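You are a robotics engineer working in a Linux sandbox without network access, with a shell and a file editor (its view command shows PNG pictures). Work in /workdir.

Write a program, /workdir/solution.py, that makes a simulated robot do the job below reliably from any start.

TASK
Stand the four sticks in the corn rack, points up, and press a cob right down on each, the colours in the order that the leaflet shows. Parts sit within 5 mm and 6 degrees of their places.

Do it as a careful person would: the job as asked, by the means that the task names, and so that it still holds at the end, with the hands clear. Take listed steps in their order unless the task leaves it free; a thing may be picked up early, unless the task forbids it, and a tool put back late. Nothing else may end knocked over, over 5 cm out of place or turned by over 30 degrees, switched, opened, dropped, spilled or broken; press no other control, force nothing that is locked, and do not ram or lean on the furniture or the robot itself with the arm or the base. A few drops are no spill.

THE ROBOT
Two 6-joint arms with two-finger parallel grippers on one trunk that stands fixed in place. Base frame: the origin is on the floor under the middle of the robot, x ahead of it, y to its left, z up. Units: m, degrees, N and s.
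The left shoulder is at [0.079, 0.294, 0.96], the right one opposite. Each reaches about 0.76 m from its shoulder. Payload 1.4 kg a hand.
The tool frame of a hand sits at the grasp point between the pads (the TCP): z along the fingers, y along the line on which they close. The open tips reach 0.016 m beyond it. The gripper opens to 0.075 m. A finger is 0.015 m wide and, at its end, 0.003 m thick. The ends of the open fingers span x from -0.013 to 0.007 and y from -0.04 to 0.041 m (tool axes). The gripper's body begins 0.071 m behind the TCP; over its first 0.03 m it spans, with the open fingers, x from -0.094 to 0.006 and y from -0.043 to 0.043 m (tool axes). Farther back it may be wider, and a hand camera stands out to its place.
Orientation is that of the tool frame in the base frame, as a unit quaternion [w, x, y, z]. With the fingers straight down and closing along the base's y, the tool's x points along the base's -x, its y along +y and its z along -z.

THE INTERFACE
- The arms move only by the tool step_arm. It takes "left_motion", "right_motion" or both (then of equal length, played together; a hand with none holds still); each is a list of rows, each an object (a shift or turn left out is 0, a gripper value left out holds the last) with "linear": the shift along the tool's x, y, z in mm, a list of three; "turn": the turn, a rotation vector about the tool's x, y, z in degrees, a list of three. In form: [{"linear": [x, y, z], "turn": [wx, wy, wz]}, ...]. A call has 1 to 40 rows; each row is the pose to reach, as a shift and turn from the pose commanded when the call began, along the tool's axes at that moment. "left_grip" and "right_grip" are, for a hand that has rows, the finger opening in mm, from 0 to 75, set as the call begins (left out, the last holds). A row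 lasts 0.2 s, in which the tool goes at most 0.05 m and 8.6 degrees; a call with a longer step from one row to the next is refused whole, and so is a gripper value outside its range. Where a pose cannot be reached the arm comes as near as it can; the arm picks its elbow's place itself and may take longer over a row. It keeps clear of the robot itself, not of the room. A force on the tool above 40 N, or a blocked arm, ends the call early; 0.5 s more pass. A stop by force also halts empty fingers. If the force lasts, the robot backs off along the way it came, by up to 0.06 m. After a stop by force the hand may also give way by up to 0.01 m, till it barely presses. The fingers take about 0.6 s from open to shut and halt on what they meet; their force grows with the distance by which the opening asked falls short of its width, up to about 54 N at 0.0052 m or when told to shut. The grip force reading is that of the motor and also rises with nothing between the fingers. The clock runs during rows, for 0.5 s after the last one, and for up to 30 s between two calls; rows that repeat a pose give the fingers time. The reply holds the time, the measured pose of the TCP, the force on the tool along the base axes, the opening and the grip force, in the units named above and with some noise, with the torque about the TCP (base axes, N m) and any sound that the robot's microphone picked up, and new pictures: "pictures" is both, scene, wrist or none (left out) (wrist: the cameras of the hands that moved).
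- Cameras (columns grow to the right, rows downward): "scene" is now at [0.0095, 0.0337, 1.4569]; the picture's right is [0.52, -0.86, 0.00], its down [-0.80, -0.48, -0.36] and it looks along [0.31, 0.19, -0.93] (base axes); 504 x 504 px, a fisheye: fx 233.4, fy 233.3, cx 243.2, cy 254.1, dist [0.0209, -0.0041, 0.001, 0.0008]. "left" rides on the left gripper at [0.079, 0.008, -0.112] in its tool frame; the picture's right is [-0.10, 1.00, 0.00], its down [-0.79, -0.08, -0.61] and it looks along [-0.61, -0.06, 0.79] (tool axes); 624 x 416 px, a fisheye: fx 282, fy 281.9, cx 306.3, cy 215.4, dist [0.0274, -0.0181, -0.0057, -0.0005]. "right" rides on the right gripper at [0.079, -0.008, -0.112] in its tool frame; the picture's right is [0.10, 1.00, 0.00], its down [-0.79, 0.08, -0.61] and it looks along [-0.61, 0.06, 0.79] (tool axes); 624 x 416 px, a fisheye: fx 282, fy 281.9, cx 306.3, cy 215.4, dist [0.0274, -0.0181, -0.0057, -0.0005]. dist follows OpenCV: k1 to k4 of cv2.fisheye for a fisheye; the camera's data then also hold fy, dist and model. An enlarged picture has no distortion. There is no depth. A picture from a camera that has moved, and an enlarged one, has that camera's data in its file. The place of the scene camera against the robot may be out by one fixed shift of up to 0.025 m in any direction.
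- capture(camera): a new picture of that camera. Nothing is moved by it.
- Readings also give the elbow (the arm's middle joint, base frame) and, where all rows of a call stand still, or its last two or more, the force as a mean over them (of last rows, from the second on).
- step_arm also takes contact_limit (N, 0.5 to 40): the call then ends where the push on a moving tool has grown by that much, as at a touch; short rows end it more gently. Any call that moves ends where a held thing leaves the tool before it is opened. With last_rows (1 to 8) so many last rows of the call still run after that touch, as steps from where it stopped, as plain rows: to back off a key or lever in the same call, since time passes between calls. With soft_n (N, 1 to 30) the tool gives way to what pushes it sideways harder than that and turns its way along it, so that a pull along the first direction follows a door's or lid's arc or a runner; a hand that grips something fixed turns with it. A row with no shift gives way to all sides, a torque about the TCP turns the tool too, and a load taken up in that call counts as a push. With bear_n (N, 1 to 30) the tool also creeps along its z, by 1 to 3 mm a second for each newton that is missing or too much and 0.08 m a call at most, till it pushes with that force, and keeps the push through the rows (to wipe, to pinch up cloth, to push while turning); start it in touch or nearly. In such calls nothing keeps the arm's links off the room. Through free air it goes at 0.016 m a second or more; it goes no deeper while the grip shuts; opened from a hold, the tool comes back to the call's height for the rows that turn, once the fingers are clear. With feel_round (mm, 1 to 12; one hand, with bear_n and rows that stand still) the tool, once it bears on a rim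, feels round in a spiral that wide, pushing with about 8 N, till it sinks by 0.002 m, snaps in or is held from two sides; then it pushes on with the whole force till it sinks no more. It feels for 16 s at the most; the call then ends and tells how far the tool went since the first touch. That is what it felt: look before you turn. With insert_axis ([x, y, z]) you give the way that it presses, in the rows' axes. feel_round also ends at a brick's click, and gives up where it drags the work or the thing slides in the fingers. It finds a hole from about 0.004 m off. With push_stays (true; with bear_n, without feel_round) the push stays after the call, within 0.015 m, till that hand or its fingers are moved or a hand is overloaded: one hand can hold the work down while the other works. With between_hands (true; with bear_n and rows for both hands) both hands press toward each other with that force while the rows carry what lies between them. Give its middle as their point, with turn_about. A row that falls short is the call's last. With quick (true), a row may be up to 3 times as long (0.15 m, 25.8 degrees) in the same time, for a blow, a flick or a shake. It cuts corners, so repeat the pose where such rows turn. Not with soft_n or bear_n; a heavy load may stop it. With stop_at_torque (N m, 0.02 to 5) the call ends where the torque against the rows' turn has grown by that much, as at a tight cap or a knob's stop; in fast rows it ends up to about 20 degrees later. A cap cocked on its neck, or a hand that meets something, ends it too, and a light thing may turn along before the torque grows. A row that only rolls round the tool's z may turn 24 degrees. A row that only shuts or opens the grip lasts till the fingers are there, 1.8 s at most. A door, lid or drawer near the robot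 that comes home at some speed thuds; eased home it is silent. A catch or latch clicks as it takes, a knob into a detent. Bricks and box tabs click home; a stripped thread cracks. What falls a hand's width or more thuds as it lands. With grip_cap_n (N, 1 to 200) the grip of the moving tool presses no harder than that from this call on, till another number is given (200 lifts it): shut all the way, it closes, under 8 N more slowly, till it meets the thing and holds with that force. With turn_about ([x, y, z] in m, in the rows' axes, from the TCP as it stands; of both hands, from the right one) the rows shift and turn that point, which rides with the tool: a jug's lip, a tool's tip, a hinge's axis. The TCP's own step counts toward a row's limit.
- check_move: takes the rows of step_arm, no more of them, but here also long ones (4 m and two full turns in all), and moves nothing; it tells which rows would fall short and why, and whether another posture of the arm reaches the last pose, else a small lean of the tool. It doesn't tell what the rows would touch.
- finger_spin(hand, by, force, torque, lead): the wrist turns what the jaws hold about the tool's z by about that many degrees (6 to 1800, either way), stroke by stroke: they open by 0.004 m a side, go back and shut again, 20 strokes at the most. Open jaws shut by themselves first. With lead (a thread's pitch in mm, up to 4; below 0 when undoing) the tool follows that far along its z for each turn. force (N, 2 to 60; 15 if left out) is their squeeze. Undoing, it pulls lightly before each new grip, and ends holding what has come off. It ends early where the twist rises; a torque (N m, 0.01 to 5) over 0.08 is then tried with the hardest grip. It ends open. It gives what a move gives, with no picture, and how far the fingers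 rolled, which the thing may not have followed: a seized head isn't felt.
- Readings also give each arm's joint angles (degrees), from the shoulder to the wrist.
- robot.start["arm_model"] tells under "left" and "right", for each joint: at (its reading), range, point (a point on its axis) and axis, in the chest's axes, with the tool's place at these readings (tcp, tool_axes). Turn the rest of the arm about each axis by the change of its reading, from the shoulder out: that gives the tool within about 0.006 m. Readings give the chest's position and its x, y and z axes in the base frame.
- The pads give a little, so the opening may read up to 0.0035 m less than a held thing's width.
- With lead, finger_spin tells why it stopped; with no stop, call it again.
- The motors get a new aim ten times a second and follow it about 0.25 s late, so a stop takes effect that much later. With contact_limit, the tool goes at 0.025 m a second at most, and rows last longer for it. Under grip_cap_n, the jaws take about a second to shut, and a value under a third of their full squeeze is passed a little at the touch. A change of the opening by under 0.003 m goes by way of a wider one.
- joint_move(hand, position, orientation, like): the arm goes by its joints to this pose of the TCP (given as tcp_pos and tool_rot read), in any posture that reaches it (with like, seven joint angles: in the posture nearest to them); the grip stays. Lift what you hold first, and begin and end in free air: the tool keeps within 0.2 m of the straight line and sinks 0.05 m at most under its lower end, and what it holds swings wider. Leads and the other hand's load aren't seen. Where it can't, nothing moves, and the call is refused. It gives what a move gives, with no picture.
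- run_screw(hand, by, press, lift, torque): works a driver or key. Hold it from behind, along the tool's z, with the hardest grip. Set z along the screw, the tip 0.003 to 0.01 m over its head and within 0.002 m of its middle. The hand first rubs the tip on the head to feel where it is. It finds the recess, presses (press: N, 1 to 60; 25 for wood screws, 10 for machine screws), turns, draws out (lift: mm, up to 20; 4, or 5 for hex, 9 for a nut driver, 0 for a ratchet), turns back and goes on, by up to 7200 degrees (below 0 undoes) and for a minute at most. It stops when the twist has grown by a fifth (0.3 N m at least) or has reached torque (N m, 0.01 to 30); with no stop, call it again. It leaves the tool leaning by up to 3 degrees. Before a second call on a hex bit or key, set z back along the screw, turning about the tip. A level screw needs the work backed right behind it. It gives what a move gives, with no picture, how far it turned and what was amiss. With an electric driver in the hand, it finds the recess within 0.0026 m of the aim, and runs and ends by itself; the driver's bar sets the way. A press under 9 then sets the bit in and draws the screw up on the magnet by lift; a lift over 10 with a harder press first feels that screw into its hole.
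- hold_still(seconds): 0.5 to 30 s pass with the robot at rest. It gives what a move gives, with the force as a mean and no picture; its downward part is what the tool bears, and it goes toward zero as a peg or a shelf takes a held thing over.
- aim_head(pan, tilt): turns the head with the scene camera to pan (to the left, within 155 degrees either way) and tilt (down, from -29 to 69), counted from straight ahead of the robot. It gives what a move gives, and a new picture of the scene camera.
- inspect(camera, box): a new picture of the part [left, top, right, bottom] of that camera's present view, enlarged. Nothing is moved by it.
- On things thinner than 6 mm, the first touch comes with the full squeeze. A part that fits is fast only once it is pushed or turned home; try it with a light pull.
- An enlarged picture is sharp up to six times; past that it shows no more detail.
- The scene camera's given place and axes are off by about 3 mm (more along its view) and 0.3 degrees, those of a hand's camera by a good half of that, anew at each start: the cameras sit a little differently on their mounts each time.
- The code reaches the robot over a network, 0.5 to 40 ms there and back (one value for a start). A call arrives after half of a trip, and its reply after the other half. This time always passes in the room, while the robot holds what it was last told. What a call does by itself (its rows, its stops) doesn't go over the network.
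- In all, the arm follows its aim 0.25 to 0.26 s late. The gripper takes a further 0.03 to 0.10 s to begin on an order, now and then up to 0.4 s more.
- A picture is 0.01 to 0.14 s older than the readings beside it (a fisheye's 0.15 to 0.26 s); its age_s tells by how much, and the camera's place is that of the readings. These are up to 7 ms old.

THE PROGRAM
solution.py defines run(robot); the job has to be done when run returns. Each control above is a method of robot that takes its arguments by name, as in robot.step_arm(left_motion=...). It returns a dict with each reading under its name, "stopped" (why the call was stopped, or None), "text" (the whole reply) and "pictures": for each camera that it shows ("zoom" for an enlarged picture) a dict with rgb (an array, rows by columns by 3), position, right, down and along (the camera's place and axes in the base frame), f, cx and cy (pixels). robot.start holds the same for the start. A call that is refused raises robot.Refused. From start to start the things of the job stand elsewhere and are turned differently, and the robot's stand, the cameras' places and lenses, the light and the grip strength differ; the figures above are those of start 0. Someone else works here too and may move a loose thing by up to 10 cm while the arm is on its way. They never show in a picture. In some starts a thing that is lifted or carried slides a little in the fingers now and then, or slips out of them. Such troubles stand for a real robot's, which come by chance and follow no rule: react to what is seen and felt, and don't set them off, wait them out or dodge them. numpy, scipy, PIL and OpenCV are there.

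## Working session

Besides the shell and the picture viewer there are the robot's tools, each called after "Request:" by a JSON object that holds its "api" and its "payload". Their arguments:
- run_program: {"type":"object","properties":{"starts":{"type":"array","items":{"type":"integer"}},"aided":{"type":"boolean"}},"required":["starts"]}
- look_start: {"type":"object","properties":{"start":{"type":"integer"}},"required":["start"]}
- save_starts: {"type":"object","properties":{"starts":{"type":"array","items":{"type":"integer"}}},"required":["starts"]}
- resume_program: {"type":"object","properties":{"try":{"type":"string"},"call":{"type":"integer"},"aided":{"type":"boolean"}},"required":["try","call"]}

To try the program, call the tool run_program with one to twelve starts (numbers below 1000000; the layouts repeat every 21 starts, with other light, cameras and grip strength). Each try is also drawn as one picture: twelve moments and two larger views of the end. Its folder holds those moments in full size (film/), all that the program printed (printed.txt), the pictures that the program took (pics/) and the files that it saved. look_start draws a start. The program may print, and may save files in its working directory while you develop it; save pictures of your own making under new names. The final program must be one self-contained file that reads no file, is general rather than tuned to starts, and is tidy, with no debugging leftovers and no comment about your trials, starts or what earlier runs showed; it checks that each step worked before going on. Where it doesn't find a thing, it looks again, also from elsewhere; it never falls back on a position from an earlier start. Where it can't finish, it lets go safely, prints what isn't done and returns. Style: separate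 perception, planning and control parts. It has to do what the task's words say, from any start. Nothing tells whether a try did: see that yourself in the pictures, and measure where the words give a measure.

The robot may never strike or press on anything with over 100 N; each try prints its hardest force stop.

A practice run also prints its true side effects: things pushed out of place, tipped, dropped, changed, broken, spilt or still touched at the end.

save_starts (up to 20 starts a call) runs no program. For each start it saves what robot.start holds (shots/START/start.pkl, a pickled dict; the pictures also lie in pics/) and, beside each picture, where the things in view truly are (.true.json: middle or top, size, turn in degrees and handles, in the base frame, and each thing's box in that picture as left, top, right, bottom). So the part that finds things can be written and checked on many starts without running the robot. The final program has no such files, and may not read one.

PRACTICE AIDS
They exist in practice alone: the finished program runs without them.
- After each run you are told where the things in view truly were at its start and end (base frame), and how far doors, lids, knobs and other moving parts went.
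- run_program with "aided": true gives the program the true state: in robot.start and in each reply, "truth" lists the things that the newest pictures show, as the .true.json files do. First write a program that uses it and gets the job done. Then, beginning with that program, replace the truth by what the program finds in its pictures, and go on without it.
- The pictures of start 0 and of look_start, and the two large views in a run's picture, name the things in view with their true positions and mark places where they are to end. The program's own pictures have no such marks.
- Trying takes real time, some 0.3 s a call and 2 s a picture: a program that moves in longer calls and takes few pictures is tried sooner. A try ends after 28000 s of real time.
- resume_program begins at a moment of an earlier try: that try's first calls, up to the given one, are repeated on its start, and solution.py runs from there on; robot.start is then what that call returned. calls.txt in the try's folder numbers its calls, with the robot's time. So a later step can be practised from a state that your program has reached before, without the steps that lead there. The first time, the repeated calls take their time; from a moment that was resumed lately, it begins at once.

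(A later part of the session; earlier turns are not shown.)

```bash
cd /workdir/dev; cat parts/50_room.py; cat dbg.py; cat inject.py; cat st.py
```

```text
# ======================================================================================
# Planning: free space and paths
# ======================================================================================

WIDE_OPEN = 0.075
PAD_MIDDLE, PAD_RADIUS = np.array([-0.005, 0.0, -0.003]), 0.018

# Balls (x, y, z, radius) that cover the links, each in its own frame.
LINK_BALLS = [np.array(balls) for balls in (
    [[0, 0, 0.11, 0.045], [0, 0, 0.19, 0.045], [0, 0, 0.264, 0.052]],
    [[x, 0, 0.06, 0.04] for x in (0.06, 0.12, 0.18, 0.245)],
    [[0.037, 0, 0, 0.04], [0.074, 0, 0, 0.042]])]
PALM_BALLS = np.array([[x, y, -0.093, 0.03] for x in (-0.068, -0.02) for y in (-0.022, 0.022)]
                      + [[-0.044, 0, -0.13, 0.04], [0.015, 0, -0.125, 0.022], [0.05, 0, -0.125, 0.02],
                         [0.088, 0, -0.122, 0.022]])
FINGER_BALLS = np.array([[x, y, z, radius] for xs, y, z, radius in (
    ((-0.01, -0.04, -0.068), 0.014, -0.06, 0.017), ((-0.008, -0.03, -0.052), 0.012, -0.042, 0.015),
    ((-0.005, -0.031), 0.007, -0.023, 0.012), ((-0.002, -0.02), 0.003, -0.006, 0.009),
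    ((-0.004,), 0.001, 0.008, 0.009)) for x in xs])
HAND_START = sum(len(balls) for balls in LINK_BALLS)
FINGERS_START = HAND_START + len(PALM_BALLS)
LOAD_START = FINGERS_START + 2 * len(FINGER_BALLS)
TRUNK = ((pose_of([-0.05, 0, 0.45]), np.array([0.17, 0.36, 0.48])),
         (pose_of([-0.03, 0, 1.2]), np.array([0.11, 0.09, 0.35])))


@dataclass
class Load:
    """A part in a hand, with its pose in the tool's frame."""
    part: Part
    seat: np.ndarray

    def touches_pads(self):
        return distance_to_part(PAD_MIDDLE, replace(self.part, pose=self.seat)) < PAD_RADIUS


def hand_balls(opening):
    finger = FINGER_BALLS + [0, opening / 2, 0, 0]
    return np.concatenate([PALM_BALLS, finger, finger * [1, -1, 1, 1]])


def carried(pose, balls):
    return apply(pose, balls[:, :3]), balls[:, 3]


def arm_balls(hand, q, opening, load=None):
    """Middles and radii of the balls that cover an arm and what it holds."""
    frames = link_frames(hand, q)
    tool = hand_balls(opening)
    if load:
        shape = load.part.shape
        heights = np.linspace(shape.radius, shape.length - shape.radius / 2, 7)
        tool = np.r_[tool, np.c_[apply(load.seat, np.outer(heights, Z)), shape.radius_at(heights) + 0.001]]
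    middles, radii = zip(*map(carried, frames[:3] + frames[-1:], LINK_BALLS + [tool]))
    return np.concatenate(middles, -2), np.concatenate(radii)


def gaps_between(a, b):
    """Gap from each ball of one set to the nearest ball of another."""
    return (np.linalg.norm(a[0][..., :, None, :] - b[0][..., None, :, :], axis=-1) - b[1]).min(-1) - a[1]


def distance_to_box(points, pose, half):
    beyond = np.abs((points - pose[:3, 3]) @ pose[:3, :3]) - half
    return np.linalg.norm(np.maximum(beyond, 0), axis=-1) + np.minimum(beyond.max(-1), 0)


def distance_to_part(points, part):
    shape = part.shape
    height = np.clip((points - part.pose[:3, 3]) @ part.axis, shape.radius / 2, shape.length - shape.radius / 2)
    return np.linalg.norm(points - part.at(height), axis=-1) - shape.radius_at(height)


def hidden_by_balls(eye, points, middles, radii):
    """Which points have one of the balls between them and the eye."""
    away = np.linalg.norm(middles - eye, axis=1) > radii + 0.025
    rays, offsets = points - eye, middles[away] - eye
    share = np.clip(offsets @ rays.T / np.sum(rays ** 2, 1), 0, 1)
    return (np.linalg.norm(share[..., None] * rays - offsets[:, None], axis=-1) < 0.9 * radii[away, None]).any(0)


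@dataclass
class Room:
    """What an arm has to keep clear of."""
    table: float = TABLE_HEIGHT_GUESS
    sides: tuple = (-0.4, 0.5)      # the arms stay between these values of y
    boxes: tuple = ()
    parts: tuple = ()
    other_arm: tuple = None
    give: float = 0.0               # the fingers may nudge lying parts aside by so much

    def gaps(self, hand, q, opening, load=None, reaching=False):
        """Gap between each ball of the arm and the nearest obstacle; reaching fingers may touch the table."""
        middles, radii = arm_balls(hand, q, opening, load)
        distance = middles[..., 2] - self.table - CLUTTER_HEIGHT
        if reaching:
            distance[..., FINGERS_START:] += CLUTTER_HEIGHT + 0.012
        distance = np.minimum(distance, np.minimum(middles[..., 1] - self.sides[0], self.sides[1] - middles[..., 1]))
        for box in self.boxes:
            distance = np.minimum(distance, distance_to_box(middles, *box))
        give = self.give * (np.arange(len(radii)) >= FINGERS_START)
        for part in self.parts:
            distance = np.minimum(distance, distance_to_part(middles, part) + give * part.lies)
        gaps = distance - radii
        gaps[..., :3] = np.maximum(gaps[..., :3], 0.03)     # the upper arm can hardly get out of the way
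        if self.other_arm is not None:
            gaps = np.minimum(gaps, gaps_between((middles, radii), self.other_arm))
        far = (middles[..., HAND_START:, :], radii[HAND_START:])
        own = [distance_to_box(far[0], *box) - far[1] for box in TRUNK]
        own.append(gaps_between(far, (middles[..., :5, :], radii[:5])))
        gaps[..., HAND_START:] = np.minimum(gaps[..., HAND_START:], np.min(own, 0))
        return gaps

    def hides(self, eye, points):
        """Which points lie in or behind the rack or one of the room's cobs."""
        line = points[:, None] + np.linspace(0, 0.6, 16)[:, None] * (eye - points[:, None])
        depths = [distance_to_box(line, *box) for box in self.boxes[:1]]
        depths += [distance_to_part(line, part) for part in self.parts if part.shape is COB]
        return np.any([(depth < 0.001).any(1) for depth in depths] + [np.zeros(len(points), bool)], 0)

    def clearance(self, hand, q, opening, load=None):
        return self.gaps(hand, q, opening, load).min(-1)


def plan_path(room, hand, start, goal, opening, load=None, margin=0.025):
    """Joint waypoints from start to goal that keep clear of the room, or None."""
    random = np.random.default_rng(0)

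    def passable(ends, vias):
        """Whether the way from one end to each via is free; near the end it may be as tight as the end."""
        fractions = np.linspace(0, 1, 15)[:, None]
        q = ends + fractions * (vias[:, None] - ends)
        gaps = room.gaps(hand, q, opening, load)
        gone = np.linalg.norm(forward(hand, q)[..., :3, 3] - forward(hand, ends)[:3, 3], axis=-1)
        wanted = np.minimum(margin, room.gaps(hand, ends, opening, load) - 0.002 + 0.1 * gone[..., None])
        return (gaps >= wanted).all((1, 2))

    def cost(a, b):
        return np.linalg.norm((a - b) * [1, 1, 0.8, 0.5, 0.4, 0.3], axis=-1)

    middle = (start + goal) / 2
    if passable(start, middle[None])[0] and passable(goal, middle[None])[0]:
        return [goal]
    leaving, arriving = [], []
    ends = forward(hand, np.array([start, goal]))
    for spread in (0.15, 0.3, 0.5, 0.8):
        vias = start + random.uniform(0, 1, (400, 1)) * (goal - start) + random.normal(0, spread, (400, 6))
        back, up = random.uniform(0, 0.3 * spread + 0.05, (2, 20, 1, 1))
        vias = np.r_[vias, solve_joints(hand, shifted(ends, up * Z - back * ends[:, :3, 2])).reshape(-1, 6)]
        vias = vias[joint_room(vias) > 3 * DEG]
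        vias = vias[room.clearance(hand, vias, opening, load) > margin]
        if not len(vias):
            continue
        out, back = passable(start, vias), passable(goal, vias)
        if (out & back).any():
            vias = vias[out & back]
            return [vias[np.argmin(cost(start, vias) + cost(vias, goal))], goal]
        leaving += list(vias[out])
        arriving += list(vias[back])
    if arriving:
        arriving = np.array(arriving)
        for first in sorted(leaving, key=lambda q: cost(start, q))[:25]:
            seconds = arriving[passable(first, arriving)]
            if len(seconds):
                return [first, seconds[np.argmin(cost(first, seconds) + cost(seconds, goal))], goal]
    return None


CAMERA_SEAT = {hand: np.array([0.079, 0.008 * SIGN[hand], -0.112]) for hand in HANDS}
CAMERA_TILT = 37.7 * DEG        # between the tool's z and the hand camera's axis


def viewpoint(hand, target, distance, azimuth, elevation, ahead=17 * DEG, roll=0.0):
    """Tool pose whose camera sees the target from there, by the given angle ahead of its axis."""
    sight = tool_axes(azimuth, elevation, roll)
    rot = sight @ turn(1, CAMERA_TILT - ahead)
    return pose_of(target - sight[..., 2] * np.asarray(distance)[..., None] - rot @ CAMERA_SEAT[hand], rot)


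def unlike(postures, count=4):
    """The first few postures, leaving out those that are much like an earlier one."""
    kept = []
    for q in postures:
        if len(kept) < count and all(np.abs(q - other).max() > 15 * DEG for other in kept):
            kept.append(q)
    return kept


def survey_postures(room, hand, rack, count):
    """Postures, as unlike each other as can be, from which a hand's camera sees the whole rack."""
    random = np.random.default_rng(1)
    n = 3000
    target = apply(rack, RACK_HEIGHT * Z)
    ahead = target - ARM_ROOT[hand]
    distance = random.uniform(0.24, 0.5, n)
    poses = viewpoint(hand, target + random.normal(0, [0.04, 0.04, 0], (n, 3)), distance,
                      np.arctan2(ahead[1], ahead[0]) + random.uniform(-45, 45, n) * DEG,
                      random.uniform(28, 70, n) * DEG, roll=random.uniform(-50, 50, n) * DEG)
    q = solve_joints(hand, poses)
    seen = apply(inverse(poses), apply(rack, RACK_CORNERS)) - CAMERA_SEAT[hand]
    rise = np.arctan2(seen[..., 0], seen[..., 2]) + CAMERA_TILT
    good = ((joint_room(q) > 6 * DEG) & (room.clearance(hand, q, WIDE_OPEN) > 0.05)
            & (rise.min(1) > -3 * DEG) & (rise.max(1) < 36 * DEG)
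            & (angle_between(seen, turn(1, -CAMERA_TILT) @ Z).max(1) < 44 * DEG))
    if not good.any():
        return []
    q, distance, rise = q[good], distance[good], rise[good]
    chosen = [np.argmin(np.abs(rise - 18 * DEG).max(1) + np.abs(distance - 0.42) + 0.2 * np.abs(q[:, 4:]).sum(1))]
    while len(chosen) < min(count, len(q)):
        chosen.append(np.linalg.norm(q[:, None] - q[chosen], axis=-1).min(1).argmax())
    tour, left = [chosen[0]], chosen[1:]
    while left:
        tour.append(min(left, key=lambda k: np.abs(q[k] - q[tour[-1]]).max()))
        left.remove(tour[-1])
    return q[tour]


def overhead_postures(room, hand, spot):
    """Postures from which a hand's camera looks down on a spot of the table; the steepest first."""
    distance, elevation, aside = combinations((0.3, 0.36, 0.42), np.arange(80, 34, -5) * DEG, (0, -0.4, 0.4))
    azimuth = np.arctan2(*(spot - ARM_ROOT[hand])[1::-1]) + aside
    q = solve_joints(hand, viewpoint(hand, spot, distance, azimuth, elevation))
    q = q[np.argsort(np.abs(aside) - elevation)]
    return unlike(q[(joint_room(q) > 5 * DEG) & (room.clearance(hand, q, WIDE_OPEN) > 0.04)])


def watch_postures(room, hand, vital, wanted, eyes):
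    """Postures from which a hand's camera sees the vital points, and most of the wanted ones, from a new side."""
    random = np.random.default_rng(4)
    n = 6000
    target = vital.mean(0)
    azimuth, distance = random.uniform(-120, 120, n) * DEG, random.uniform(0.18, 0.55, n)
    elevation, roll = random.uniform(11, 45, n) * DEG, random.normal(0, 8, n) * DEG
    poses = viewpoint(hand, target, distance, azimuth, elevation, random.uniform(12, 26, n) * DEG, roll)
    q = solve_joints(hand, poses)
    novelty = np.min([np.abs(np.sin(azimuth - np.arctan2(*(target - eye)[1::-1]))) for eye in eyes], 0)
    merit = novelty - 1.2 * distance - 0.5 * elevation - 0.3 * np.abs(roll)
    chosen = np.flatnonzero(joint_room(q) > 5 * DEG)
    chosen = chosen[room.clearance(hand, q[chosen], WIDE_OPEN) > 0.035]
    points = np.r_[vital, wanted]
    ranking = {}
    for k in chosen[np.argsort(-merit[chosen])]:
        eye = apply(poses[k], CAMERA_SEAT[hand])
        lines = eye + np.linspace(0, 1.4, 90)[:, None, None] * (vital - eye)
        if any((distance_to_part(lines if part.shape is STICK else lines[:64], part) < 0.01).any()
               for part in room.parts):
            continue
        hidden = (hidden_by_balls(eye, points, room.other_arm[0], room.other_arm[1] + 0.004)
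                  | hidden_by_balls(eye, points, *carried(poses[k], hand_balls(WIDE_OPEN))) | room.hides(eye, points))
        if not hidden[:len(vital)].any():
            ranking[k] = merit[k] - 0.5 * hidden.mean()
        if len(ranking) >= 60:
            break
    return unlike(q[sorted(ranking, key=ranking.get, reverse=True)])


def plan_retreat(room, hand, pose, opening, load=None, distance=0.07):
    """Tool pose to draw back to in a straight line, with the fingers sliding along what lies between them."""
    ways = turn(1, np.arange(-90, 91, 10) * DEG) @ -Z @ pose[:3, :3].T
    ways = np.r_[ways, [Z]] if load else ways
    steps = np.linspace(0, distance, 8)[:, None, None] * ways
    q = solve_joints(hand, shifted(pose, steps))
    gaps = room.gaps(hand, q, opening, load)
    scraping = np.minimum(gaps - np.minimum(gaps[0], 0.015), 0).min((0, 2))
    merit = (np.minimum(gaps[-1].min(-1), 0.04) + 3 * scraping + 0.3 * np.minimum(joint_room(q[1:]).min(0), 3 * DEG)
             + (0.03 if load else 0.005) * ways[:, 2])
    return shifted(pose, steps[-1, merit.argmax()])


PARK = {"left": solve_joints("left", pose_of([0.24, 0.42, 1.0], tool_axes(25 * DEG, 85 * DEG))),
        "right": solve_joints("right", pose_of([0.24, -0.3, 1.0], tool_axes(0.0, 85 * DEG)))}




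# ---------------------------------------------------------------- development only
import pickle, time, traceback
from PIL import Image
np.set_printoptions(precision=1,suppress=True,linewidth=220)
LOG=open('log.txt','w'); NFIT=[0]; CALLS=[0]; T0=time.time(); JOB=[None]
def log(*a): print('%d %.0fs'%(CALLS[0],JOB[0].body.reply['time_s'] if JOB[0] else 0),*a,file=LOG,flush=True)
_print=print
def print(*a,**k):
    if 'file' not in k: log('PRINT',*a)
    _print(*a,**k)
class Spy:
    def __init__(s,r): s.r=r; s.start=r.start; s.Refused=r.Refused; s.truth=[]
    def __getattr__(s,n):
        def f(**k):
            o=getattr(s.r,n)(**k); CALLS[0]+=1
            if n=='inspect': s.truth=o.get('truth',[])
            if n=='check_move' and ('short' in o['text'] or CALLS[0]<4): log('  CHECK:',re.sub(r'(, \d+)+','..',o['text'])[:200])
            if o.get('stopped'): log('  STOPPED:',o['stopped'])
            if 'sound' in o['text'].lower() or 'heard' in o['text'].lower(): log('  SOUND:',[l for l in o['text'].split('\n') if 'sound' in l.lower() or 'heard' in l.lower()])
            return o
        return f
def draw_pts(im,px,col,r=1):
    for p in px:
        if np.all(np.abs(p)<3000): cv2.circle(im,tuple(int(round(a*8)) for a in p),int(r*8),col,1,cv2.LINE_AA,3)
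def show_fit(fit,view):
    im=view.raw.astype(np.uint8).copy(); label=view.camera
    for G in fit.guesses:
        c0=inverse(G.part.pose)@view.pose; draw_pts(im,view.project(outline(view,G.part,c0,60)[0],c0),(0,128,255),0.7)
        c=fit.camera(view,G); draw_pts(im,view.project(outline(view,G.part,c,120)[0],c),(255,0,255),0.7)
        S=fit.silhouettes[view,G]
        if S.marks is not None: draw_pts(im,S.marks.pixels,(0,255,0),0.5)
        label+=' %.2f'%S.agreement(c)
    if view in fit.anchors: draw_pts(im,fit.anchors[view].pixels[:1],(255,255,0),3)
    cv2.putText(im,label,(5,25),0,0.8,(0,255,255),2); return cv2.resize(im,(520,520*im.shape[0]//im.shape[1]))[:520]
_Fit=Fit.__init__
def _fit(self,views,guesses,hidden,anchors=None):
    _Fit(self,views,guesses,hidden,anchors)
    if all(v.camera=='scene' for v in views) and (abs(guesses[0].part.axis[2])<0.5 or self.agreement()>0.85): return
    NFIT[0]+=1; ims=[show_fit(self,v) for v in views]; h=min(i.shape[0] for i in ims)
    Image.fromarray(np.concatenate([i[:h] for i in ims],1)).save('fit%03d.jpg'%NFIT[0],quality=85)
    mv=lambda o:self.roots[o]@self.state[self.slots[o]]*([1000]*3+[57]*3)
    log('    fit%03d'%NFIT[0],''.join(v.camera[0]+'*'*(v in self.anchors) for v in views),'m%.2f'%self.merit(),*['%s %s %s'%(G.part,' '.join('%.2f/%d'%(self.silhouettes[v,G].agreement(self.camera(v,G)),self.silhouettes[v,G].exposure) for v in views),mv(G)[:5]) for G in guesses],
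        'views',*[mv(v)[:3] for v in views if len(views)>1])
    if KEEP: pickle.dump((views,guesses,anchors,{h:(JOB[0].body.joints(h),JOB[0].body.opening(h)) for h in HANDS},JOB[0].site.room()),open('fit%03d.pkl'%NFIT[0],'wb'))
Fit.__init__=_fit
def short(a):
    if isinstance(a,(str,int,Part)): return str(a)
    return '.'
def traced(cls,name,after=None):
    f=getattr(cls,name)
    def g(self,*a,**k):
        if not after: log(name,*map(short,a))
        r=f(self,*a,**k)
        if after: log('  '+name,*map(short,a),'->',after(self,r,*a))
        return r
    setattr(cls,name,g)
def near_truth(job,part):
    T=[t for t in job.body.robot.truth if part.shape.name in t['name'] and 'corn' in t['name']]
    if not T: return ''
    t=min(T,key=lambda t:np.linalg.norm(t['centre']-part.middle)); return 'truth %s tilt %s'%(t['centre'],t['tilt'])
for n in ('pick_up','pass_over','set_in','recover','lay_down','press_again','take_hold','draw_rack'): traced(Job,n)
_pp=plan_pick
def plan_pick(room,part,*a):
    r=_pp(room,part,*a); log('  plan_pick',r and (r.hand,r.grip[:3,3]*1000,'lean %.0f'%(np.arcsin(-r.grip[2,2])/DEG),'open %.0f'%(r.opening*1000))); return r
traced(Job,'reach',lambda s,r,h,t:'%s F %s'%((t[:3,3]-s.body.pose(h)[:3,3])*1000,np.array(s.body.reply[h+'_force'])))
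traced(Site,'look_again',lambda s,r,p,h:'%.1f at %s rise %.0f'%(r*1000,p.middle*1000,np.arcsin(p.axis[2])/DEG))
_tow=plan_tow
def plan_tow(*a):
    r=_tow(*a); log('  plan_tow',r and (r[0],r[1]*1000),stretches(a[1])*1000); return r
for n in ('look_closer','find_rack','search_table'): traced(Site,n)
traced(Job,'press',lambda s,r,h:r)
traced(Site,'take_stock',lambda s,r,u:'rack %s %.1f '%(s.rack[:2,3]*1000,s.calibration.values[45]/DEG)+' '.join('%s%d %s'%(k[0].name,k[1],v*1000) for k,v in r.items()))
_learn=Calibration.learn
def learn(self,sight):
    r=_learn(self,sight); LEARNT.append('%s%s%.0f'%(sight.view.camera[0],'+' if r else '-',self.cost)); return r
Calibration.learn=learn; LEARNT=[]
traced(Job,'close_on',lambda s,r,h,p:'%.4f'%s.body.opening(h))
def _aim(s,r,h,*a):
    p=s.body.held(h); w=shoulder_swing(h,s.body.pose(h),s.body.load[h].seat[:3,3]); o=p.at(0)-r.mouth; o[:2]-=(o[2]+0.0005)*w[:2]/w[2]
    return 'offset %s tilt %.1f doubt %.2f grip %s %s'%(o*1000,angle_between(p.axis,r.up)/DEG,r.doubt*1000,inverse(s.body.load[h].seat)[:3,3]*1000,near_truth(s,p))
traced(Job,'take_aim',_aim); traced(Job,'enter',lambda s,r,*a:r)
def _dip(s,r,h,*a): return (s.held(h).at(0)-AIM[0].mouth)*1000
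AIM=[None]; _enter=Job.enter
def enter(self,hand,aim): AIM[0]=aim; r=_enter(self,hand,aim); AIM[0]=None; return r
Job.enter=enter; traced(Body,'dip',_dip)
_play=Body.play; INAP=[0,0]
def play(self,hand,aims,**k):
    r=_play(self,hand,aims,**k)
    if np.ndim(INAP[0]): MISS.append((apply(INAP[0],INAP[1])-apply(self.pose(hand),INAP[1]))*1000)
    return r
Body.play=play; _approach=Body.approach; MISS=[]
def approach(self,hand,pose,*a,**k):
    INAP[0]=pose; INAP[1]=a[2] if len(a)>2 else np.zeros(3); MISS.clear(); r=_approach(self,hand,pose,*a,**k); INAP[0]=0; log('  approach',hand,*MISS); return r
Body.approach=approach
_feed=Body.feed
def feed(self,hand,shift,**k):
    g=self.pose(hand)[:3,3]+shift; _feed(self,hand,shift,**k)
    if self.load[hand]: log('  feed',hand,shift*1000,'short',(g-self.pose(hand)[:3,3])*1000,'F',np.array(self.reply[hand+'_force']),_dip(self,0,hand) if AIM[0] else '')
Body.feed=feed
_follow=Body.follow
def follow(self,hand,way,*a,**k):
    r=_follow(self,hand,way,*a,**k); q=self.read_joints(hand)
    if VERBOSE: log('   follow',hand,len(way),'miss',(forward(hand,way[-1])[:3,3]-self.pose(hand)[:3,3])*1000,'aim-est',(self.aim[hand][:3,3]-forward(hand,q+self.lead(hand,q))[:3,3])*1000,'q',q/DEG)
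    return r
Body.follow=follow; VERBOSE=False
traced(Body,'push',lambda s,r,h,*a:s.pose(h)[:3,3]*1000)
traced(Site,'survey',lambda s,r,h:'rack %s yaw %.1f order %s sides %s sights %s\n   %s'%(s.rack[:3,3]*1000,s.calibration.values[45]/DEG,s.order,(round(float(s.sides[0]),3),*s.body.gains.values()),' '.join(LEARNT),[(str(p),(p.middle*1000).astype(int).tolist(),int(np.arctan2(p.axis[1],p.axis[0])/DEG),round(float(p.merit),2)) for p in s.lying]))
traced(Site,'find',lambda s,r,c:[(p.middle*1000).astype(int).tolist() for p in r])
_supply=Job.supply
def supply(self,shape,number):
    log('supply',shape.name,number,'real %.0fs'%(time.time()-T0))
    robot=self.body.robot; self.body.robot=None; sights=self.site.calibration.sights; self.site.calibration.sights=[]
    pickle.dump((self,CALLS[0]),open('state_%s%d_%d.pkl'%(shape.name,number,CALLS[0]),'wb')); self.body.robot=robot; self.site.calibration.sights=sights
    _supply(self,shape,number)
Job.supply=supply
import copyreg, sys, types
_m=sys.modules['sol']=types.ModuleType('sol')
def _shape(n): return STICK if n=='stick' else COB
copyreg.pickle(Shape,lambda s:(_shape,(s.name,)))
for _c in [c for c in globals().values() if isinstance(c,type) and c.__module__==__name__]+[_shape]: _c.__module__='sol'; setattr(_m,_c.__name__,_c)
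KEEP=False; RESUME=None
_init=Job.__init__
def init(self,robot):
    if RESUME:
        job,CALLS[0]=pickle.load(open(RESUME,'rb')); self.__dict__.update(job.__dict__); self.body.robot=robot; self.site.calibration.settle(); self.body.reply={**self.body.reply,**{k:v for k,v in robot.start.items() if k.startswith(('left','right','time'))}}
        Site.survey=lambda s:None
        for o,k,v in ((self,'pressed',set()),(self,'attempts',Counter()),(self,'origin',None),(self,'tow',None),(self,'rack_home',None),(self,'setbacks',defaultdict(Counter)),(self.site,'missed',[]),(self.body,'snaps',0)):
            if not hasattr(o,k): setattr(o,k,v)
    else: _init(self,robot)
    JOB[0]=self
Job.__init__=init
_run=run
def run(robot):
    try: _run(Spy(robot))
    except Exception: log(traceback.format_exc()); raise
    log('end, real %.0fs'%(time.time()-T0))


# ---------------------------------------------------------------- development only: let go of the load on purpose
DROP=[False]; DROPS=[0]; RNG=[None]
def droppable(cls,name,chance):
    f=getattr(cls,name)
    def g(self,hand,*a,**k):
        body=getattr(self,'body',self)
        if RNG[0] is None: RNG[0]=np.random.default_rng(int(1e4*abs(sum(body.robot.start['left_tcp_pos'])+sum(body.robot.start['right_tcp_pos'])))+SEED)
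        DROP[0]=bool(body.load[hand]) and DROPS[0]<4 and RNG[0].random()<chance*(1.6 if body.load[hand].part.shape is COB else 0.8)
        try: return f(self,hand,*a,**k)
        finally: DROP[0]=False
    setattr(cls,name,g)
SEED=0
droppable(Body,'follow',0.14); droppable(Site,'draw_back',0.04)
_play2=Body.play
def play2(self,hand,aims):
    if not DROP[0]: return _play2(self,hand,aims)
    DROP[0]=False; DROPS[0]+=1; aims=list(aims); r=_play2(self,hand,aims[:int(RNG[0].integers(1,len(aims)+1))])
    p=self.held(hand); log('INJECTED drop of',p,'at',p.middle*1000,'axis',p.axis)
    self.grip(hand,min(self.opening(hand)+0.025,0.075)); self.reply=self.call('hold_still',seconds=1.5); self.grip(hand,0.0); self.resync(hand)
    return 'let go on purpose'
Body.play=play2
import re,glob,sys,numpy as np
lean=[]
for f in sorted(glob.glob('/workdir/runs/%s*/log.txt'%sys.argv[1])):
    seq='';shape=None
    for l in open(f):
        m=re.search(r'supply (\w+) (\d)',l)
        if m: shape=m[1]; seq+=' %s%s:'%(shape[0],m[2])
        if 'take_aim' in l: seq+='.'
        if ' enter ' in l: seq+='+' if 'True' in l else 'x'
        if 'pass_over' in l: seq+='>'
        m=re.search(r"\['l', 'r'.*?\] stick agree (\S+) (\S+).*? moved \[(.*?)\] \w+ cob",l) or re.search(r"\['r', 'l'.*?\] stick agree (\S+) (\S+).*? moved \[(.*?)\] \w+ cob",l)
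        if m and float(m[1])>.8 and float(m[2])>.8: lean.append([float(x) for x in re.findall(r'-?[\d.]+',m[3])])
    print(f.split('/')[-2][4:],seq[:260])
lean=np.array(lean); np.set_printoptions(precision=2,suppress=True)
if len(lean): print(len(lean),lean.std(0),np.percentile(np.hypot(lean[:,3],lean[:,4]),[50,75,90,99]))
```

```bash
cd /workdir/dev; cat parts/60_body.py; grep -h "slipped" /workdir/runs/0[0-3]*/printed.txt 2>/dev/null | sort | uniq -c | head; grep -l "slipped" /workdir/runs/*/printed.txt | xargs -n1 dirname | xargs -n1 basename | tr '\n' ' '
```

```text
# ======================================================================================
# Control: the arms and cameras
# ======================================================================================

FRICTION_LAG = np.array([0.25, 0.95, 0.4, 0.45, 0.35, 0.33]) * DEG     # by which a joint trails its aim
STIFFNESS = np.array([80, 80, 80, 10, 10, 10])      # of the joints, in N m for a radian
RUN_UP = (0, 0.3, 0.55, 0.7, 0.8, 0.87, 0.92, 0.96, 0.99, 1)      # slowing down, row by row
LONGEST_LEAD = 0.04         # of the pose commanded over the tool
MOST_ROWS = 40              # in one call
SHOULDER_JERK = 0.003       # by so much the shoulder's stick and slip scatters the place where the tool stops

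# Covariance of a camera's pose, beyond what the calibration knows of.
HAND_VIEW_DOUBT = np.diag(np.repeat([0.003, 0.3 * DEG], 3) ** 2)
SCENE_VIEW_DOUBT = np.diag(np.repeat([0.0015, 0.05 * DEG], 3) ** 2)


def straining(hand, q, force, point):
    """By how much the joints' aims must lead them for the arm to push with a point of the tool's frame."""
    return force @ slopes(lambda q: apply(forward(hand, q), point), q) / STIFFNESS


def shoulder_swing(hand, pose, point):
    """How a point of the tool's frame moves, for each radian, when only the shoulder lowers the arm."""
    shoulder = link_frames(hand, solve_joints(hand, pose))[0]
    return np.cross(shoulder[:3, 1], apply(pose, point) - shoulder[:3, 3])


def joint_path(hand, start, waypoints):
    """Joint angles, a row's step apart, on the way through these waypoints."""
    path = [start]
    for q in waypoints:
        probe = forward(hand, np.linspace(path[-1], q, 9))
        steps = 8 * difference(probe[:-1], probe[1:])
        count = max(np.linalg.norm(steps[:, :3], axis=1).max() / 0.035,
                    np.linalg.norm(steps[:, 3:], axis=1).max() / (7 * DEG), np.abs(q - path[-1]).max() / (6 * DEG))
        path += list(np.linspace(path[-1], q, int(count) + 2)[1:])
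    return path[1:]


class Body:
    """The robot, spoken to in true poses and joint angles."""

    def __init__(self, robot):
        self.robot, self.reply = robot, robot.start
        self.calibration = Calibration()
        self.aim = {hand: forward(hand, self.read_joints(hand)) for hand in HANDS}     # the poses commanded
        self.way = {hand: np.zeros(6) for hand in HANDS}        # in which each joint went last
        self.load = dict.fromkeys(HANDS)
        self.snaps = 0          # how many have been heard
        self.lenses = dict(robot.start["pictures"])
        self.gains = {}         # that undo each camera's colour cast
        self.mounts = {hand: inverse(self.read_pose(hand)) @ camera_pose(self.lenses[hand]) for hand in HANDS}

    def call(self, control, **arguments):
        try:
            reply = getattr(self.robot, control)(**arguments)
        except self.robot.Refused as refusal:
            raise Trouble(f"{control} was refused: {refusal}") from None
        self.snaps += any(line.startswith("heard") and "snap" in line for line in reply["text"].splitlines())
        return reply

    def read_pose(self, hand):
        w, x, y, z = self.reply[f"{hand}_tool_rot"]
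        return pose_of(self.reply[f"{hand}_tcp_pos"], Rotation.from_quat([x, y, z, w]).as_matrix())

    def read_joints(self, hand):
        """The joint readings, sharpened by the tool's position, which is read more finely."""
        q = joints_from_reading(hand, self.reply[f"{hand}_joint angles"])
        moves = slopes(lambda q: forward(hand, q)[:3, 3], q)
        miss = self.reply[f"{hand}_tcp_pos"] - forward(hand, q)[:3, 3]
        return q + moves.T @ np.linalg.solve(moves @ moves.T + 0.06 ** 2 * np.eye(3), miss)

    def joints(self, hand):
        q = self.read_joints(hand)
        return q + self.calibration.joint_errors(hand, q)

    def pose(self, hand):
        return forward(hand, self.joints(hand))

    def opening(self, hand):
        return self.reply[f"{hand}_gripper_width"]

    def balls(self, hand):
        return arm_balls(hand, self.joints(hand), self.opening(hand), self.load[hand])

    def holds(self, hand):
        load = self.load[hand]
        return load is not None and self.opening(hand) > load.part.shape.radius

    def held(self, hand):
        """The part in a hand, with its pose brought up to date."""
        load = self.load[hand]
        load.part.pose = self.pose(hand) @ load.seat
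        return load.part

    def carrying(self, hand, q):
        """The lead of the aims that bears a hand's load."""
        load = self.load[hand]
        if load is None:
            return np.zeros(6)
        return straining(hand, q, load.part.shape.weight * Z, apply(load.seat, 0.45 * load.part.shape.length * Z))

    def as_read(self, hand, q):
        return q - self.calibration.joint_errors(hand, q - self.calibration.joint_errors(hand, q))

    def motion(self, hand, aims):
        steps = difference(self.aim[hand], np.array(aims))
        for last, step in zip(steps, steps[1:]):
            if np.linalg.norm(step[3:] - last[3:]) > np.pi:     # the turn goes on past half a circle
                step[3:] -= 2 * np.pi * unit(step[3:])
        return {f"{hand}_motion": [{"linear": (step[:3] * 1000).tolist(), "turn": (step[3:] / DEG).tolist()}
                                   for step in steps]}

    def rehearse(self, hand, aims):
        """How many of these aims the robot would reach, and why it would go no farther."""
        verdict = self.call("check_move", **self.motion(hand, aims))["text"]
        short = re.search(r"fall short.*?\(row (\d+): ([^;)]*)", verdict)
        return (int(short[1]) - 1, short[2]) if short else (len(aims), None)

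    def resync(self, hand):
        self.aim[hand], self.way[hand] = forward(hand, self.read_joints(hand)), np.zeros(6)

    def play(self, hand, aims):
        """Send the tool through these poses; returns why it stopped early, if it did.

        A row that falls short would end its call unannounced, so such rows are left out.
        """
        poses = [self.aim[hand]]
        for aim in aims:
            poses += list(spaced(poses[-1], aim, 0.045, 8 * DEG))
        for first in range(1, len(poses), MOST_ROWS):
            count, hindrance = self.rehearse(hand, poses[first:first + MOST_ROWS])
            if count:
                self.reply = self.call("step_arm", **self.motion(hand, poses[first:first + count]))
                self.aim[hand] = poses[first + count - 1]
                if self.reply["stopped"]:
                    self.resync(hand)
                    return self.reply["stopped"]
            if hindrance:
                return hindrance
        return None

    def lead(self, hand, q):
        """By how much the joints' aims lead them, for their friction and for the load."""
        return self.way[hand] * FRICTION_LAG + self.carrying(hand, q)

    def leading(self, hand, path):
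        """Aims that make the joints pass these true angles."""
        aims, last = [], self.read_joints(hand)
        for q in self.as_read(hand, np.array(path)):
            self.way[hand] = np.where(np.abs(q - last) > 0.02 * DEG, np.sign(q - last), self.way[hand])
            aims.append(forward(hand, q + self.lead(hand, q)))
            last = q
        return aims

    def can_follow(self, hand, waypoints):
        """Whether the robot's own care for its limits and its other arm lets it follow these waypoints."""
        path = np.array(joint_path(hand, self.joints(hand), waypoints))
        sample = path[::-(len(path) // MOST_ROWS + 1)][::-1]
        return self.rehearse(hand, forward(hand, self.as_read(hand, sample)))[1] is None

    def follow(self, hand, waypoints):
        """Move the joints evenly from one waypoint to the next."""
        leg = np.abs(waypoints[-1] - ([self.joints(hand)] + waypoints)[-2])
        stopped = self.play(hand, self.leading(hand, joint_path(hand, self.joints(hand), waypoints) + waypoints[-1:]))
        if stopped:
            return stopped
        if apart(self.read_pose(hand), self.aim[hand]) > LONGEST_LEAD:
            self.resync(hand)
            return "it fell short"
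        if leg[:3].min() > 3 * DEG:
            # The pose commanded is never told, but after a long move it shows in the readings.
            q = self.read_joints(hand)
            self.aim[hand] = between(self.aim[hand], forward(hand, q + self.lead(hand, q)), [0.4])[0]
        return None

    def glide(self, hand, pose, stride=0.02):
        """Move the tool along a straight line."""
        return self.play(hand, self.leading(hand, solve_joints(hand, spaced(self.pose(hand), pose, stride, 5 * DEG))))

    def approach(self, hand, pose, direction, tolerance, point=np.zeros(3), rounds=3):
        """Bring a point of the tool's frame exactly to where it is at a pose, ready to go on in a direction.

        Each round backs the joints off and brings them in from the same side, so their friction stays the same.
        """
        q = self.as_read(hand, solve_joints(hand, pose))
        onward = solve_joints(hand, shifted(pose, 0.01 * direction)) - solve_joints(hand, pose)
        way = np.where(onward + 0.1 * DEG * self.way[hand] < 0, -1.0, 1.0)
        run_up = inverse(forward(hand, q)) @ forward(hand, q - way * (2 * FRICTION_LAG + 0.2 * DEG))
        centre, swung = pose_of(point), unit(shoulder_swing(hand, pose, point)) @ pose[:3, :3]
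        for done in range(rounds):
            miss, twist = np.split(difference(self.pose(hand) @ centre, pose @ centre), 2)
            sag = swung * (swung @ miss)
            excess = np.linalg.norm([miss - sag, sag, twist], axis=1) / [tolerance, SHOULDER_JERK, 0.8 * DEG]
            if not np.array_equal(way, self.way[hand]) or np.linalg.norm(miss) > 0.02:
                self.way[hand] = way
                aim = forward(hand, q + self.lead(hand, q))
            elif excess.max() > 1:
                gains = np.linalg.norm([miss - sag, sag, twist], axis=1) / [0.0012, 0.005, DEG]
                gains = np.clip(gains, 0.5, 1.0 if done < 2 else 0.65)
                step = np.r_[gains[0] * (miss - sag) + gains[1] * sag, gains[2] * twist]
                aim = self.aim[hand] @ centre @ nudge(step) @ inverse(centre)
            else:
                break
            if apart(forward(hand, q), aim) > LONGEST_LEAD:
                break
            start = shifted(aim @ run_up, -0.004 * direction)
            if self.play(hand, [*spaced(self.aim[hand], start, 0.02, 5 * DEG), *between(start, aim, RUN_UP)]):
                break

    def feed(self, hand, shift, stride=0.004):
        """Shift the aim, keeping its lead."""
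        aims = list(spaced(self.aim[hand], shifted(self.aim[hand], shift), stride, DEG))
        self.play(hand, aims + aims[-1:])

    def dip(self, hand, point, depth):
        """Lower a point of the tool's frame by the shoulder alone, so that no other joint can take it off its way."""
        shoulder = link_frames(hand, self.read_joints(hand))[0]
        angle = -depth / shoulder_swing(hand, self.pose(hand), point)[2]
        swings = pose_of(np.zeros(3), turn(1, np.linspace(0, angle, int(depth / 0.0015) + 2)[1:]))
        self.play(hand, shoulder @ swings @ inverse(shoulder) @ self.aim[hand])

    def lean(self, hand, lead):
        """The aim that leads the joints, as they stand, by these angles."""
        q = self.read_joints(hand)
        return forward(hand, q + lead)

    def push(self, hand, force, point):
        """Push with a point of the tool's frame for a moment, and ease off again."""
        aim = self.lean(hand, straining(hand, self.read_joints(hand), force, point))
        self.play(hand, list(spaced(self.aim[hand], aim, 0.01, 3 * DEG)) + [aim] * 2)
        self.relax(hand)

    def relax(self, hand):
        self.play(hand, spaced(self.aim[hand], self.lean(hand, 0.0), 0.02, 5 * DEG))
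        self.way[hand] = np.zeros(6)

    def set_load(self, hand, load):
        """Note what a hand holds now, and let its aim make up for the change of weight."""
        q = self.read_joints(hand)
        before = self.carrying(hand, q)
        self.load[hand] = load
        change = self.carrying(hand, q) - before
        if change.any():
            self.play(hand, [self.aim[hand] @ inverse(forward(hand, q)) @ forward(hand, q + change)])

    def grip(self, hand, opening):
        if abs(self.opening(hand) - opening) > 0.002:
            order = {f"{hand}_grip": 1000 * opening, **self.motion(hand, [self.aim[hand]])}
            self.reply = self.call("step_arm", **order)
            if self.reply["stopped"]:
                self.resync(hand)

    def turn_head(self, pan, tilt):
        self.reply = self.call("aim_head", pan=pan / DEG, tilt=tilt / DEG)
        self.lenses["scene"] = self.reply["pictures"]["scene"]

    def place(self, view):
        view.pose = self.calibration.camera(view)
        view.doubt = self.calibration.doubt_against_rack(view)
        view.doubt += SCENE_VIEW_DOUBT if view.camera == "scene" else HAND_VIEW_DOUBT
        return view

    def look(self, camera, points, margin=0.2):
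        """An enlarged view that shows these points with some margin, as far as the camera sees them."""
        lens = self.lenses[camera]
        if camera == "scene":
            joints, read = None, camera_pose(lens)
        else:
            self.reply = self.call("hold_still", seconds=0.5)
            joints, read = self.read_joints(camera), self.read_pose(camera) @ self.mounts[camera]
        pixels = fisheye_pixels(lens, apply(inverse(self.calibration.camera(Eye(camera, joints, read))), points))
        size = np.array(lens["rgb"].shape[1::-1])
        half = np.clip(np.ptp(pixels, axis=0).max() * (0.5 + margin), size[0] / 12, size[1] / 2 - 1)
        middle = np.clip((pixels.min(0) + pixels.max(0)) / 2, half, size - half - 1)
        box = [int(v) for v in np.r_[middle - half, middle + half]]
        picture = self.call("inspect", camera=camera, box=box)["pictures"]["zoom"]
        if camera not in self.gains:
            self.gains[camera] = colour_gains(View(camera, picture, joints))
        return self.place(View(camera, picture, joints, self.gains[camera]))


      1 cob 1: the yellow cob has slipped out of the left hand
      2 cob 2: the purple cob has slipped out of the left hand
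      2 cob 3: the white cob has slipped out of the left hand
      1 cob 3: the white cob has slipped out of the right hand
      1 cob 4: the red cob has slipped out of the left hand
      5 stick 1: the stick has slipped out of the left hand
      2 stick 1: the stick has slipped out of the right hand
      2 stick 2: the stick has slipped out of the left hand
      5 stick 2: the stick has slipped out of the right hand
      2 stick 3: the stick has slipped out of the left hand
033_start113 038_start130 038_start133 038_start134 038_start137 038_start139 038_start140 038_start141 038_start142 038_start143 038_start144 038_start145 038_start146 
```

```bash
cd /workdir/dev; cat parts/40_parts.py; cat ed1.py
```

```text
# ======================================================================================
# Perception: sticks and cobs
# ======================================================================================

TONE_STEP = np.array([0.08, 0.08, 0.3])     # a clear difference in the two tints and in brightness
VIVID = ("red", "purple")       # nothing else has these tints, so they hardly ever lie on both sides of an outline
PALE = ("wood", "white")        # these look much like the cut face at their foot
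NO_SPIN = np.array([1, 1, 1, 1, 1, 0])      # a part looks the same however it is spun


def tones(rgb, blur=None):
    """Two tints and the brightness, all as logarithms."""
    logs = cv2.GaussianBlur(np.log(rgb + 10), (0, 0), blur) if blur else np.log(rgb + 10)
    return np.stack([logs[..., 0] - logs[..., 1], logs[..., 2] - logs[..., 1], logs.mean(-1)], -1)


def likeness(tone, colour):
    tint = np.array(TINTS[colour])
    return np.exp(-0.5 * np.sum(((tone[..., :2] - tint[:2]) / tint[2:]) ** 2, -1))


def edge_merit(inside, outside, colour):
    """From 0 to 1: how much these tones look like the edge of a thing of that colour."""
    contrast = np.sum(((inside - outside) / TONE_STEP) ** 2, -1)
    alike = likeness(outside, colour)
    within = 0.9 * np.sqrt(alike) if colour in VIVID else 0.5 * alike
    return likeness(inside, colour) ** 0.4 * contrast / (contrast + 2) * (1 - within)


def edges_merit(image, pixels, outward, colour):
    """The same for pixels of a picture of tones, with the step from each to just outside."""
    limit = np.array(image.shape[1::-1]) - 1
    sides = [np.clip(np.rint(pixels + side * outward), 0, limit).astype(int) for side in (-1, 1)]
    return edge_merit(*(image[side[..., 1], side[..., 0]] for side in sides), colour)


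def seek(merit, doubt):
    """Random search for the move of highest merit, among moves with about the given covariance."""
    root, size = np.linalg.cholesky(doubt), len(doubt)
    random = np.random.default_rng(3)
    tries = np.r_[np.zeros((1, size)), random.normal(0, 1.5, (1500, size))]
    for spread in (0.7, 0.45, 0.3, 0.2, 0.12, 0.07, 0.04, 0.0):
        merits = merit(tries @ root.T) - 0.004 * np.sum(tries ** 2, 1)
        best = tries[np.argsort(-merits)[:20]]
        jitter = random.normal(0, spread, (400, size)) * random.uniform(0.3, 1, (400, 1))
        tries = np.r_[best, np.repeat(best, 20, 0) + jitter]
    return root @ best[0], merits.max()


def outline(view, part, camera, count=240):
    """Points of a part's outline, as seen by a camera posed in its frame, and their outward normals."""
    shape, ring = part.shape, heading(np.linspace(0, 2 * np.pi, 48, endpoint=False))
    rings = np.concatenate([radius * ring + height * Z for height, radius in zip(shape.heights, shape.radii)])
    pixels = view.project(rings, camera)
    hull = cv2.convexHull(pixels.astype(np.float32), returnPoints=False)[:, 0]
    hull = np.append(hull, hull[0])
    run = np.r_[0, np.cumsum(np.linalg.norm(np.diff(rings[hull], axis=0), axis=1))]
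    places = np.linspace(0, run[-1], count, endpoint=False)
    points = np.stack([np.interp(places, run, column) for column in rings[hull].T], -1)
    sides = np.diff(pixels[hull], axis=0)[np.searchsorted(run, places, "right") - 1]
    normals = unit(sides[:, ::-1] * [1, -1])
    if part.colour not in PALE and camera[2, 3] < 0:    # the cut face is in view, and the colour ends at its near rim
        rim, toward = points[:, 2] < 1e-6, unit(camera[:3, 3] * [1, 1, 0])
        down = unit(np.diff(view.project(np.outer([0.01, 0], Z), camera), axis=0)[0])
        points[rim] -= 2 * np.outer(points[rim] @ toward, toward)
        normals[rim] = 2 * np.outer(normals[rim] @ down, down) - normals[rim]
    return points, normals


def pose_doubt(shift, swivel, pivot):
    """Covariance of a part's pose that may shift, and swivel about a point on its axis."""
    lever = np.eye(6)
    lever[0, 4], lever[1, 3] = -pivot, pivot
    spread = np.r_[np.broadcast_to(shift, 3), np.broadcast_to(swivel, 2), 1e-3]
    return lever @ np.diag(spread ** 2) @ lever.T


def standing_doubt(shape):
    """Covariance of the pose of a part in the rack, which leans as far as its stick has play."""
    return pose_doubt([0.0007, 0.0007, 0.002], 2 * DEG, STICK.seat / 2 - shape.seat)


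def held_doubt(seat, looseness):
    """Covariance of the pose of a part that may have slid along its axis and swung between the pads."""
    spread = np.array([0.004, 0.002, 0.004, 1.2 * DEG, 4 * DEG, 1.2 * DEG]) * looseness ** 0.4
    spread[4] *= looseness ** 0.6
    moves = slopes(lambda six: difference(seat, nudge(six) @ seat), np.zeros(6)) * spread
    return moves @ moves.T + np.diag(np.r_[Z, 0, 0, 0] * 0.004 * (looseness - 1)) ** 2


def pinched(seat):
    """A part's pose in the tool's frame, put right in the middle between the pads."""
    flat = np.array([1, 0, 1])
    return pose_of(seat[:3, 3] * flat, swing(seat[:3, 2], seat[:3, 2] * flat) @ seat[:3, :3])


@dataclass(eq=False)
class Guess:
    """A part to look for, the doubt of its pose, and the hand that carries it, if one does."""
    part: Part
    doubt: np.ndarray
    carrier: str = None


class Silhouette:
    """One part in one view. `visible` tells which of some points in the part's frame are not hidden."""

    END_WEIGHT = {STICK: 2.0, COB: 0.6}

    def __init__(self, view, part, visible):
        self.view, self.part, self.visible = view, part, visible
        self.scale = view.focal / np.linalg.norm(part.middle - view.eye)        # pixels for a metre
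        self.inset = min(0.45 * part.shape.radius, 0.0035) * self.scale
        self.marks, self.exposure, self.support, self.merit = None, 0, 0.0, 0.0

    def at_ends(self, points):
        return (points[:, 2] < 0.0012) | (points[:, 2] > self.part.shape.length - 0.009)

    def trace(self, camera, count):
        points, normals = outline(self.view, self.part, camera, count)
        pixels = self.view.project(points, camera)
        inside = np.all((pixels > 3) & (pixels < np.array(self.view.raw.shape[1::-1]) - 4), 1)
        keep = inside & self.visible(points)
        return points[keep], pixels[keep], normals[keep]

    def search(self, camera, doubt):
        """The camera's pose in the part's frame that lays the outline best on edges of the part's colour."""
        points, _, normals = self.trace(camera, 240)
        if len(points) < 25:
            return camera
        keep = self.at_ends(points) | (np.arange(len(points)) % 3 == 0)
        points, normals = points[keep], normals[keep]
        weights = np.where(self.at_ends(points), self.END_WEIGHT[self.part.shape], 1.0)
        image = tones(self.view.raw, max(0.45 * self.inset, 0.8))

        def merit(moves):
            pixels = self.view.project(apply(nudge(moves * NO_SPIN), points), camera)
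            return edges_merit(image, pixels, self.inset * normals, self.part.colour) @ weights / weights.sum()

        move, self.merit = seek(merit, doubt)
        return inverse(nudge(move * NO_SPIN)) @ camera

    def mark(self, camera, reach):
        """Find the edges within so many insets of the outline."""
        points, pixels, normals = self.trace(camera, 240)
        self.marks, self.exposure, self.support = None, 0, 0.0
        if len(points) < 25:
            return
        self.exposure = len(points)
        blur = max(0.8, self.part.shape.roughness * self.scale)
        reach = max(reach * self.inset, 2.0) + blur
        steps = np.linspace(-reach, reach, 25)
        tone = self.view.sample(pixels[:, None] + steps[:, None] * normals[:, None], tones(self.view.raw, blur))
        inside, outside = tone[:, :4].mean(1), tone[:, -4:].mean(1)
        level = np.sum(tone * ((inside - outside) / TONE_STEP ** 2)[:, None], -1)
        offsets, _ = peaks(level[:, :-2] - level[:, 2:], steps[1:-1])
        merit = np.nan_to_num(edge_merit(inside, outside, self.part.colour))
        good = np.isfinite(offsets) & (merit > 0.12)
        self.support = good.mean()
        if good.sum() >= 15:
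            self.error = 0.4 + self.part.shape.roughness * self.scale
            weights = np.sqrt(merit[good]) / self.error / 2
            self.marks = Marks(points[good], pixels[good] + offsets[good, None] * normals[good], normals[good], weights)

    def residuals(self, camera, swelling):
        """Robust misses of the marks; the whole outline may look swollen or shrunk by a little."""
        misses = (self.marks.misses(self.view, camera) + swelling * 0.6 * self.error) / (1.5 * self.error)
        return np.sign(misses) * np.sqrt(np.log1p(misses ** 2)) * 1.5 * self.error * self.marks.weights

    def agreement(self, camera):
        """The share of the outline that should be seen and is."""
        if self.marks is None:
            return 0.0
        return self.support * np.mean(np.abs(self.marks.misses(self.view, camera)) < 2.5 * self.error)


class Fit:
    """Poses of some parts and of the cameras that see them, fitted together to the parts' outlines.

    `hidden(view, part, points)` tells which points in the room something else hides from a view.
    `anchors` has, for some of the views, marks of points whose place in the room is known.
    """

    LEAST_SUPPORT = 0.4

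    def __init__(self, views, guesses, hidden, anchors=None):
        self.views, self.guesses, self.anchors = views, guesses, anchors or {}
        self.roots = {item: np.linalg.cholesky(item.doubt) for item in guesses + views}
        self.slots = {item: slice(6 * k, 6 * k + 6) for k, item in enumerate(self.roots)}
        self.pairs = list(itertools.product(views, guesses))
        self.state = np.zeros(6 * len(self.roots) + len(self.pairs))       # in standard deviations
        self.covariance = np.eye(len(self.state))
        self.silhouettes = {}
        if self.anchors:
            self.solve()
        for view, guess in self.pairs:
            self.take_in(view, guess, hidden)
        for reach in (0.9, 0.7):
            for pair, silhouette in self.found():
                silhouette.mark(self.camera(*pair), reach)
            self.solve()

    def take_in(self, view, guess, hidden):
        """Seek one part in one view, as far round as the fit so far leaves in doubt."""
        part, start = guess.part, self.camera(view, guess)
        silhouette = Silhouette(view, part, lambda points: ~hidden(view, part, apply(part.pose, points)))
        doubt = self.doubt_of(lambda state: difference(inverse(start), inverse(self.camera(view, guess, state))))
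        doubt += np.diag(np.r_[np.full(3, 0.0005), np.full(3, 0.003)] ** 2)
        silhouette.mark(silhouette.search(start, doubt), 1.0)
        self.silhouettes[view, guess] = silhouette
        if silhouette.marks is not None and silhouette.support > self.LEAST_SUPPORT:
            self.solve(wide=True)
        else:
            silhouette.marks = None

    def found(self):
        return [(pair, silhouette) for pair, silhouette in self.silhouettes.items() if silhouette.marks is not None]

    def moved(self, item, state):
        return nudge(self.roots[item] @ (self.state if state is None else state)[self.slots[item]])

    def view_pose(self, view, state=None):
        return view.pose @ self.moved(view, state)

    def part_pose(self, guess, state=None):
        pose = guess.part.pose @ self.moved(guess, state)
        for view in self.views:
            if view.camera == guess.carrier:
                return self.view_pose(view, state) @ inverse(view.pose) @ pose
        return pose

    def camera(self, view, guess, state=None):
        return inverse(self.part_pose(guess, state)) @ self.view_pose(view, state)

    def frame(self, camera):
        """Takes a fitted pose to where it lies for the arm that carries a camera, going by that arm's readings."""
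        view = next(view for view in self.views if view.camera == camera)
        return view.pose @ inverse(self.view_pose(view))

    def pose(self, camera=None):
        """The fitted pose of the last of the parts, in the room or as one camera's arm has it."""
        pose = self.part_pose(self.guesses[-1])
        return self.frame(camera) @ pose if camera else pose

    def doubt_of(self, function):
        """Covariance of some function of the fitted state."""
        moves = slopes(function, self.state)
        return moves @ self.covariance @ moves.T

    def solve(self, wide=False):
        swellings = 6 * len(self.roots)

        def residuals(state, loose=False):
            rows = [state] + [marks.misses(view, self.view_pose(view, state)) * marks.weights
                              for view, marks in self.anchors.items()]
            for pair, silhouette in self.found():
                camera = self.camera(*pair, state)
                rows.append(silhouette.marks.misses(silhouette.view, camera) * silhouette.marks.weights if loose
                            else silhouette.residuals(camera, state[swellings + self.pairs.index(pair)]))
            return np.concatenate(rows)

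        if wide:
            self.state = least_squares(residuals, self.state, args=(True,), max_nfev=4).x
        result = least_squares(residuals, self.state, max_nfev=8)
        self.state, self.covariance = result.x, np.linalg.inv(result.jac.T @ result.jac)

    def merit(self):
        return sum(silhouette.merit for _, silhouette in self.found())

    def agreement(self, camera=None):
        """How much of the last part's outline is found, of what all cameras, or one of them, should see."""
        seen = [(silhouette.agreement(self.camera(view, guess)), silhouette.exposure)
                for (view, guess), silhouette in self.silhouettes.items()
                if guess is self.guesses[-1] and camera in (None, view.camera)]
        return sum(share * exposure for share, exposure in seen) / max(sum(exposure for _, exposure in seen), 1)


import re
def sub(path, old, new, count=1):
    s=open('/workdir/dev/parts/'+path).read()
    assert s.count(old)>=1, (path, old[:70])
    assert count!=1 or s.count(old)==1, (path, 'many', old[:70])
    open('/workdir/dev/parts/'+path,'w').write(s.replace(old,new))
def between(path, a, b, new):
    s=open('/workdir/dev/parts/'+path).read()
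    i=s.index(a); j=s.index(b,i) if b else len(s)
    open('/workdir/dev/parts/'+path,'w').write(s[:i]+new+s[j:])
```

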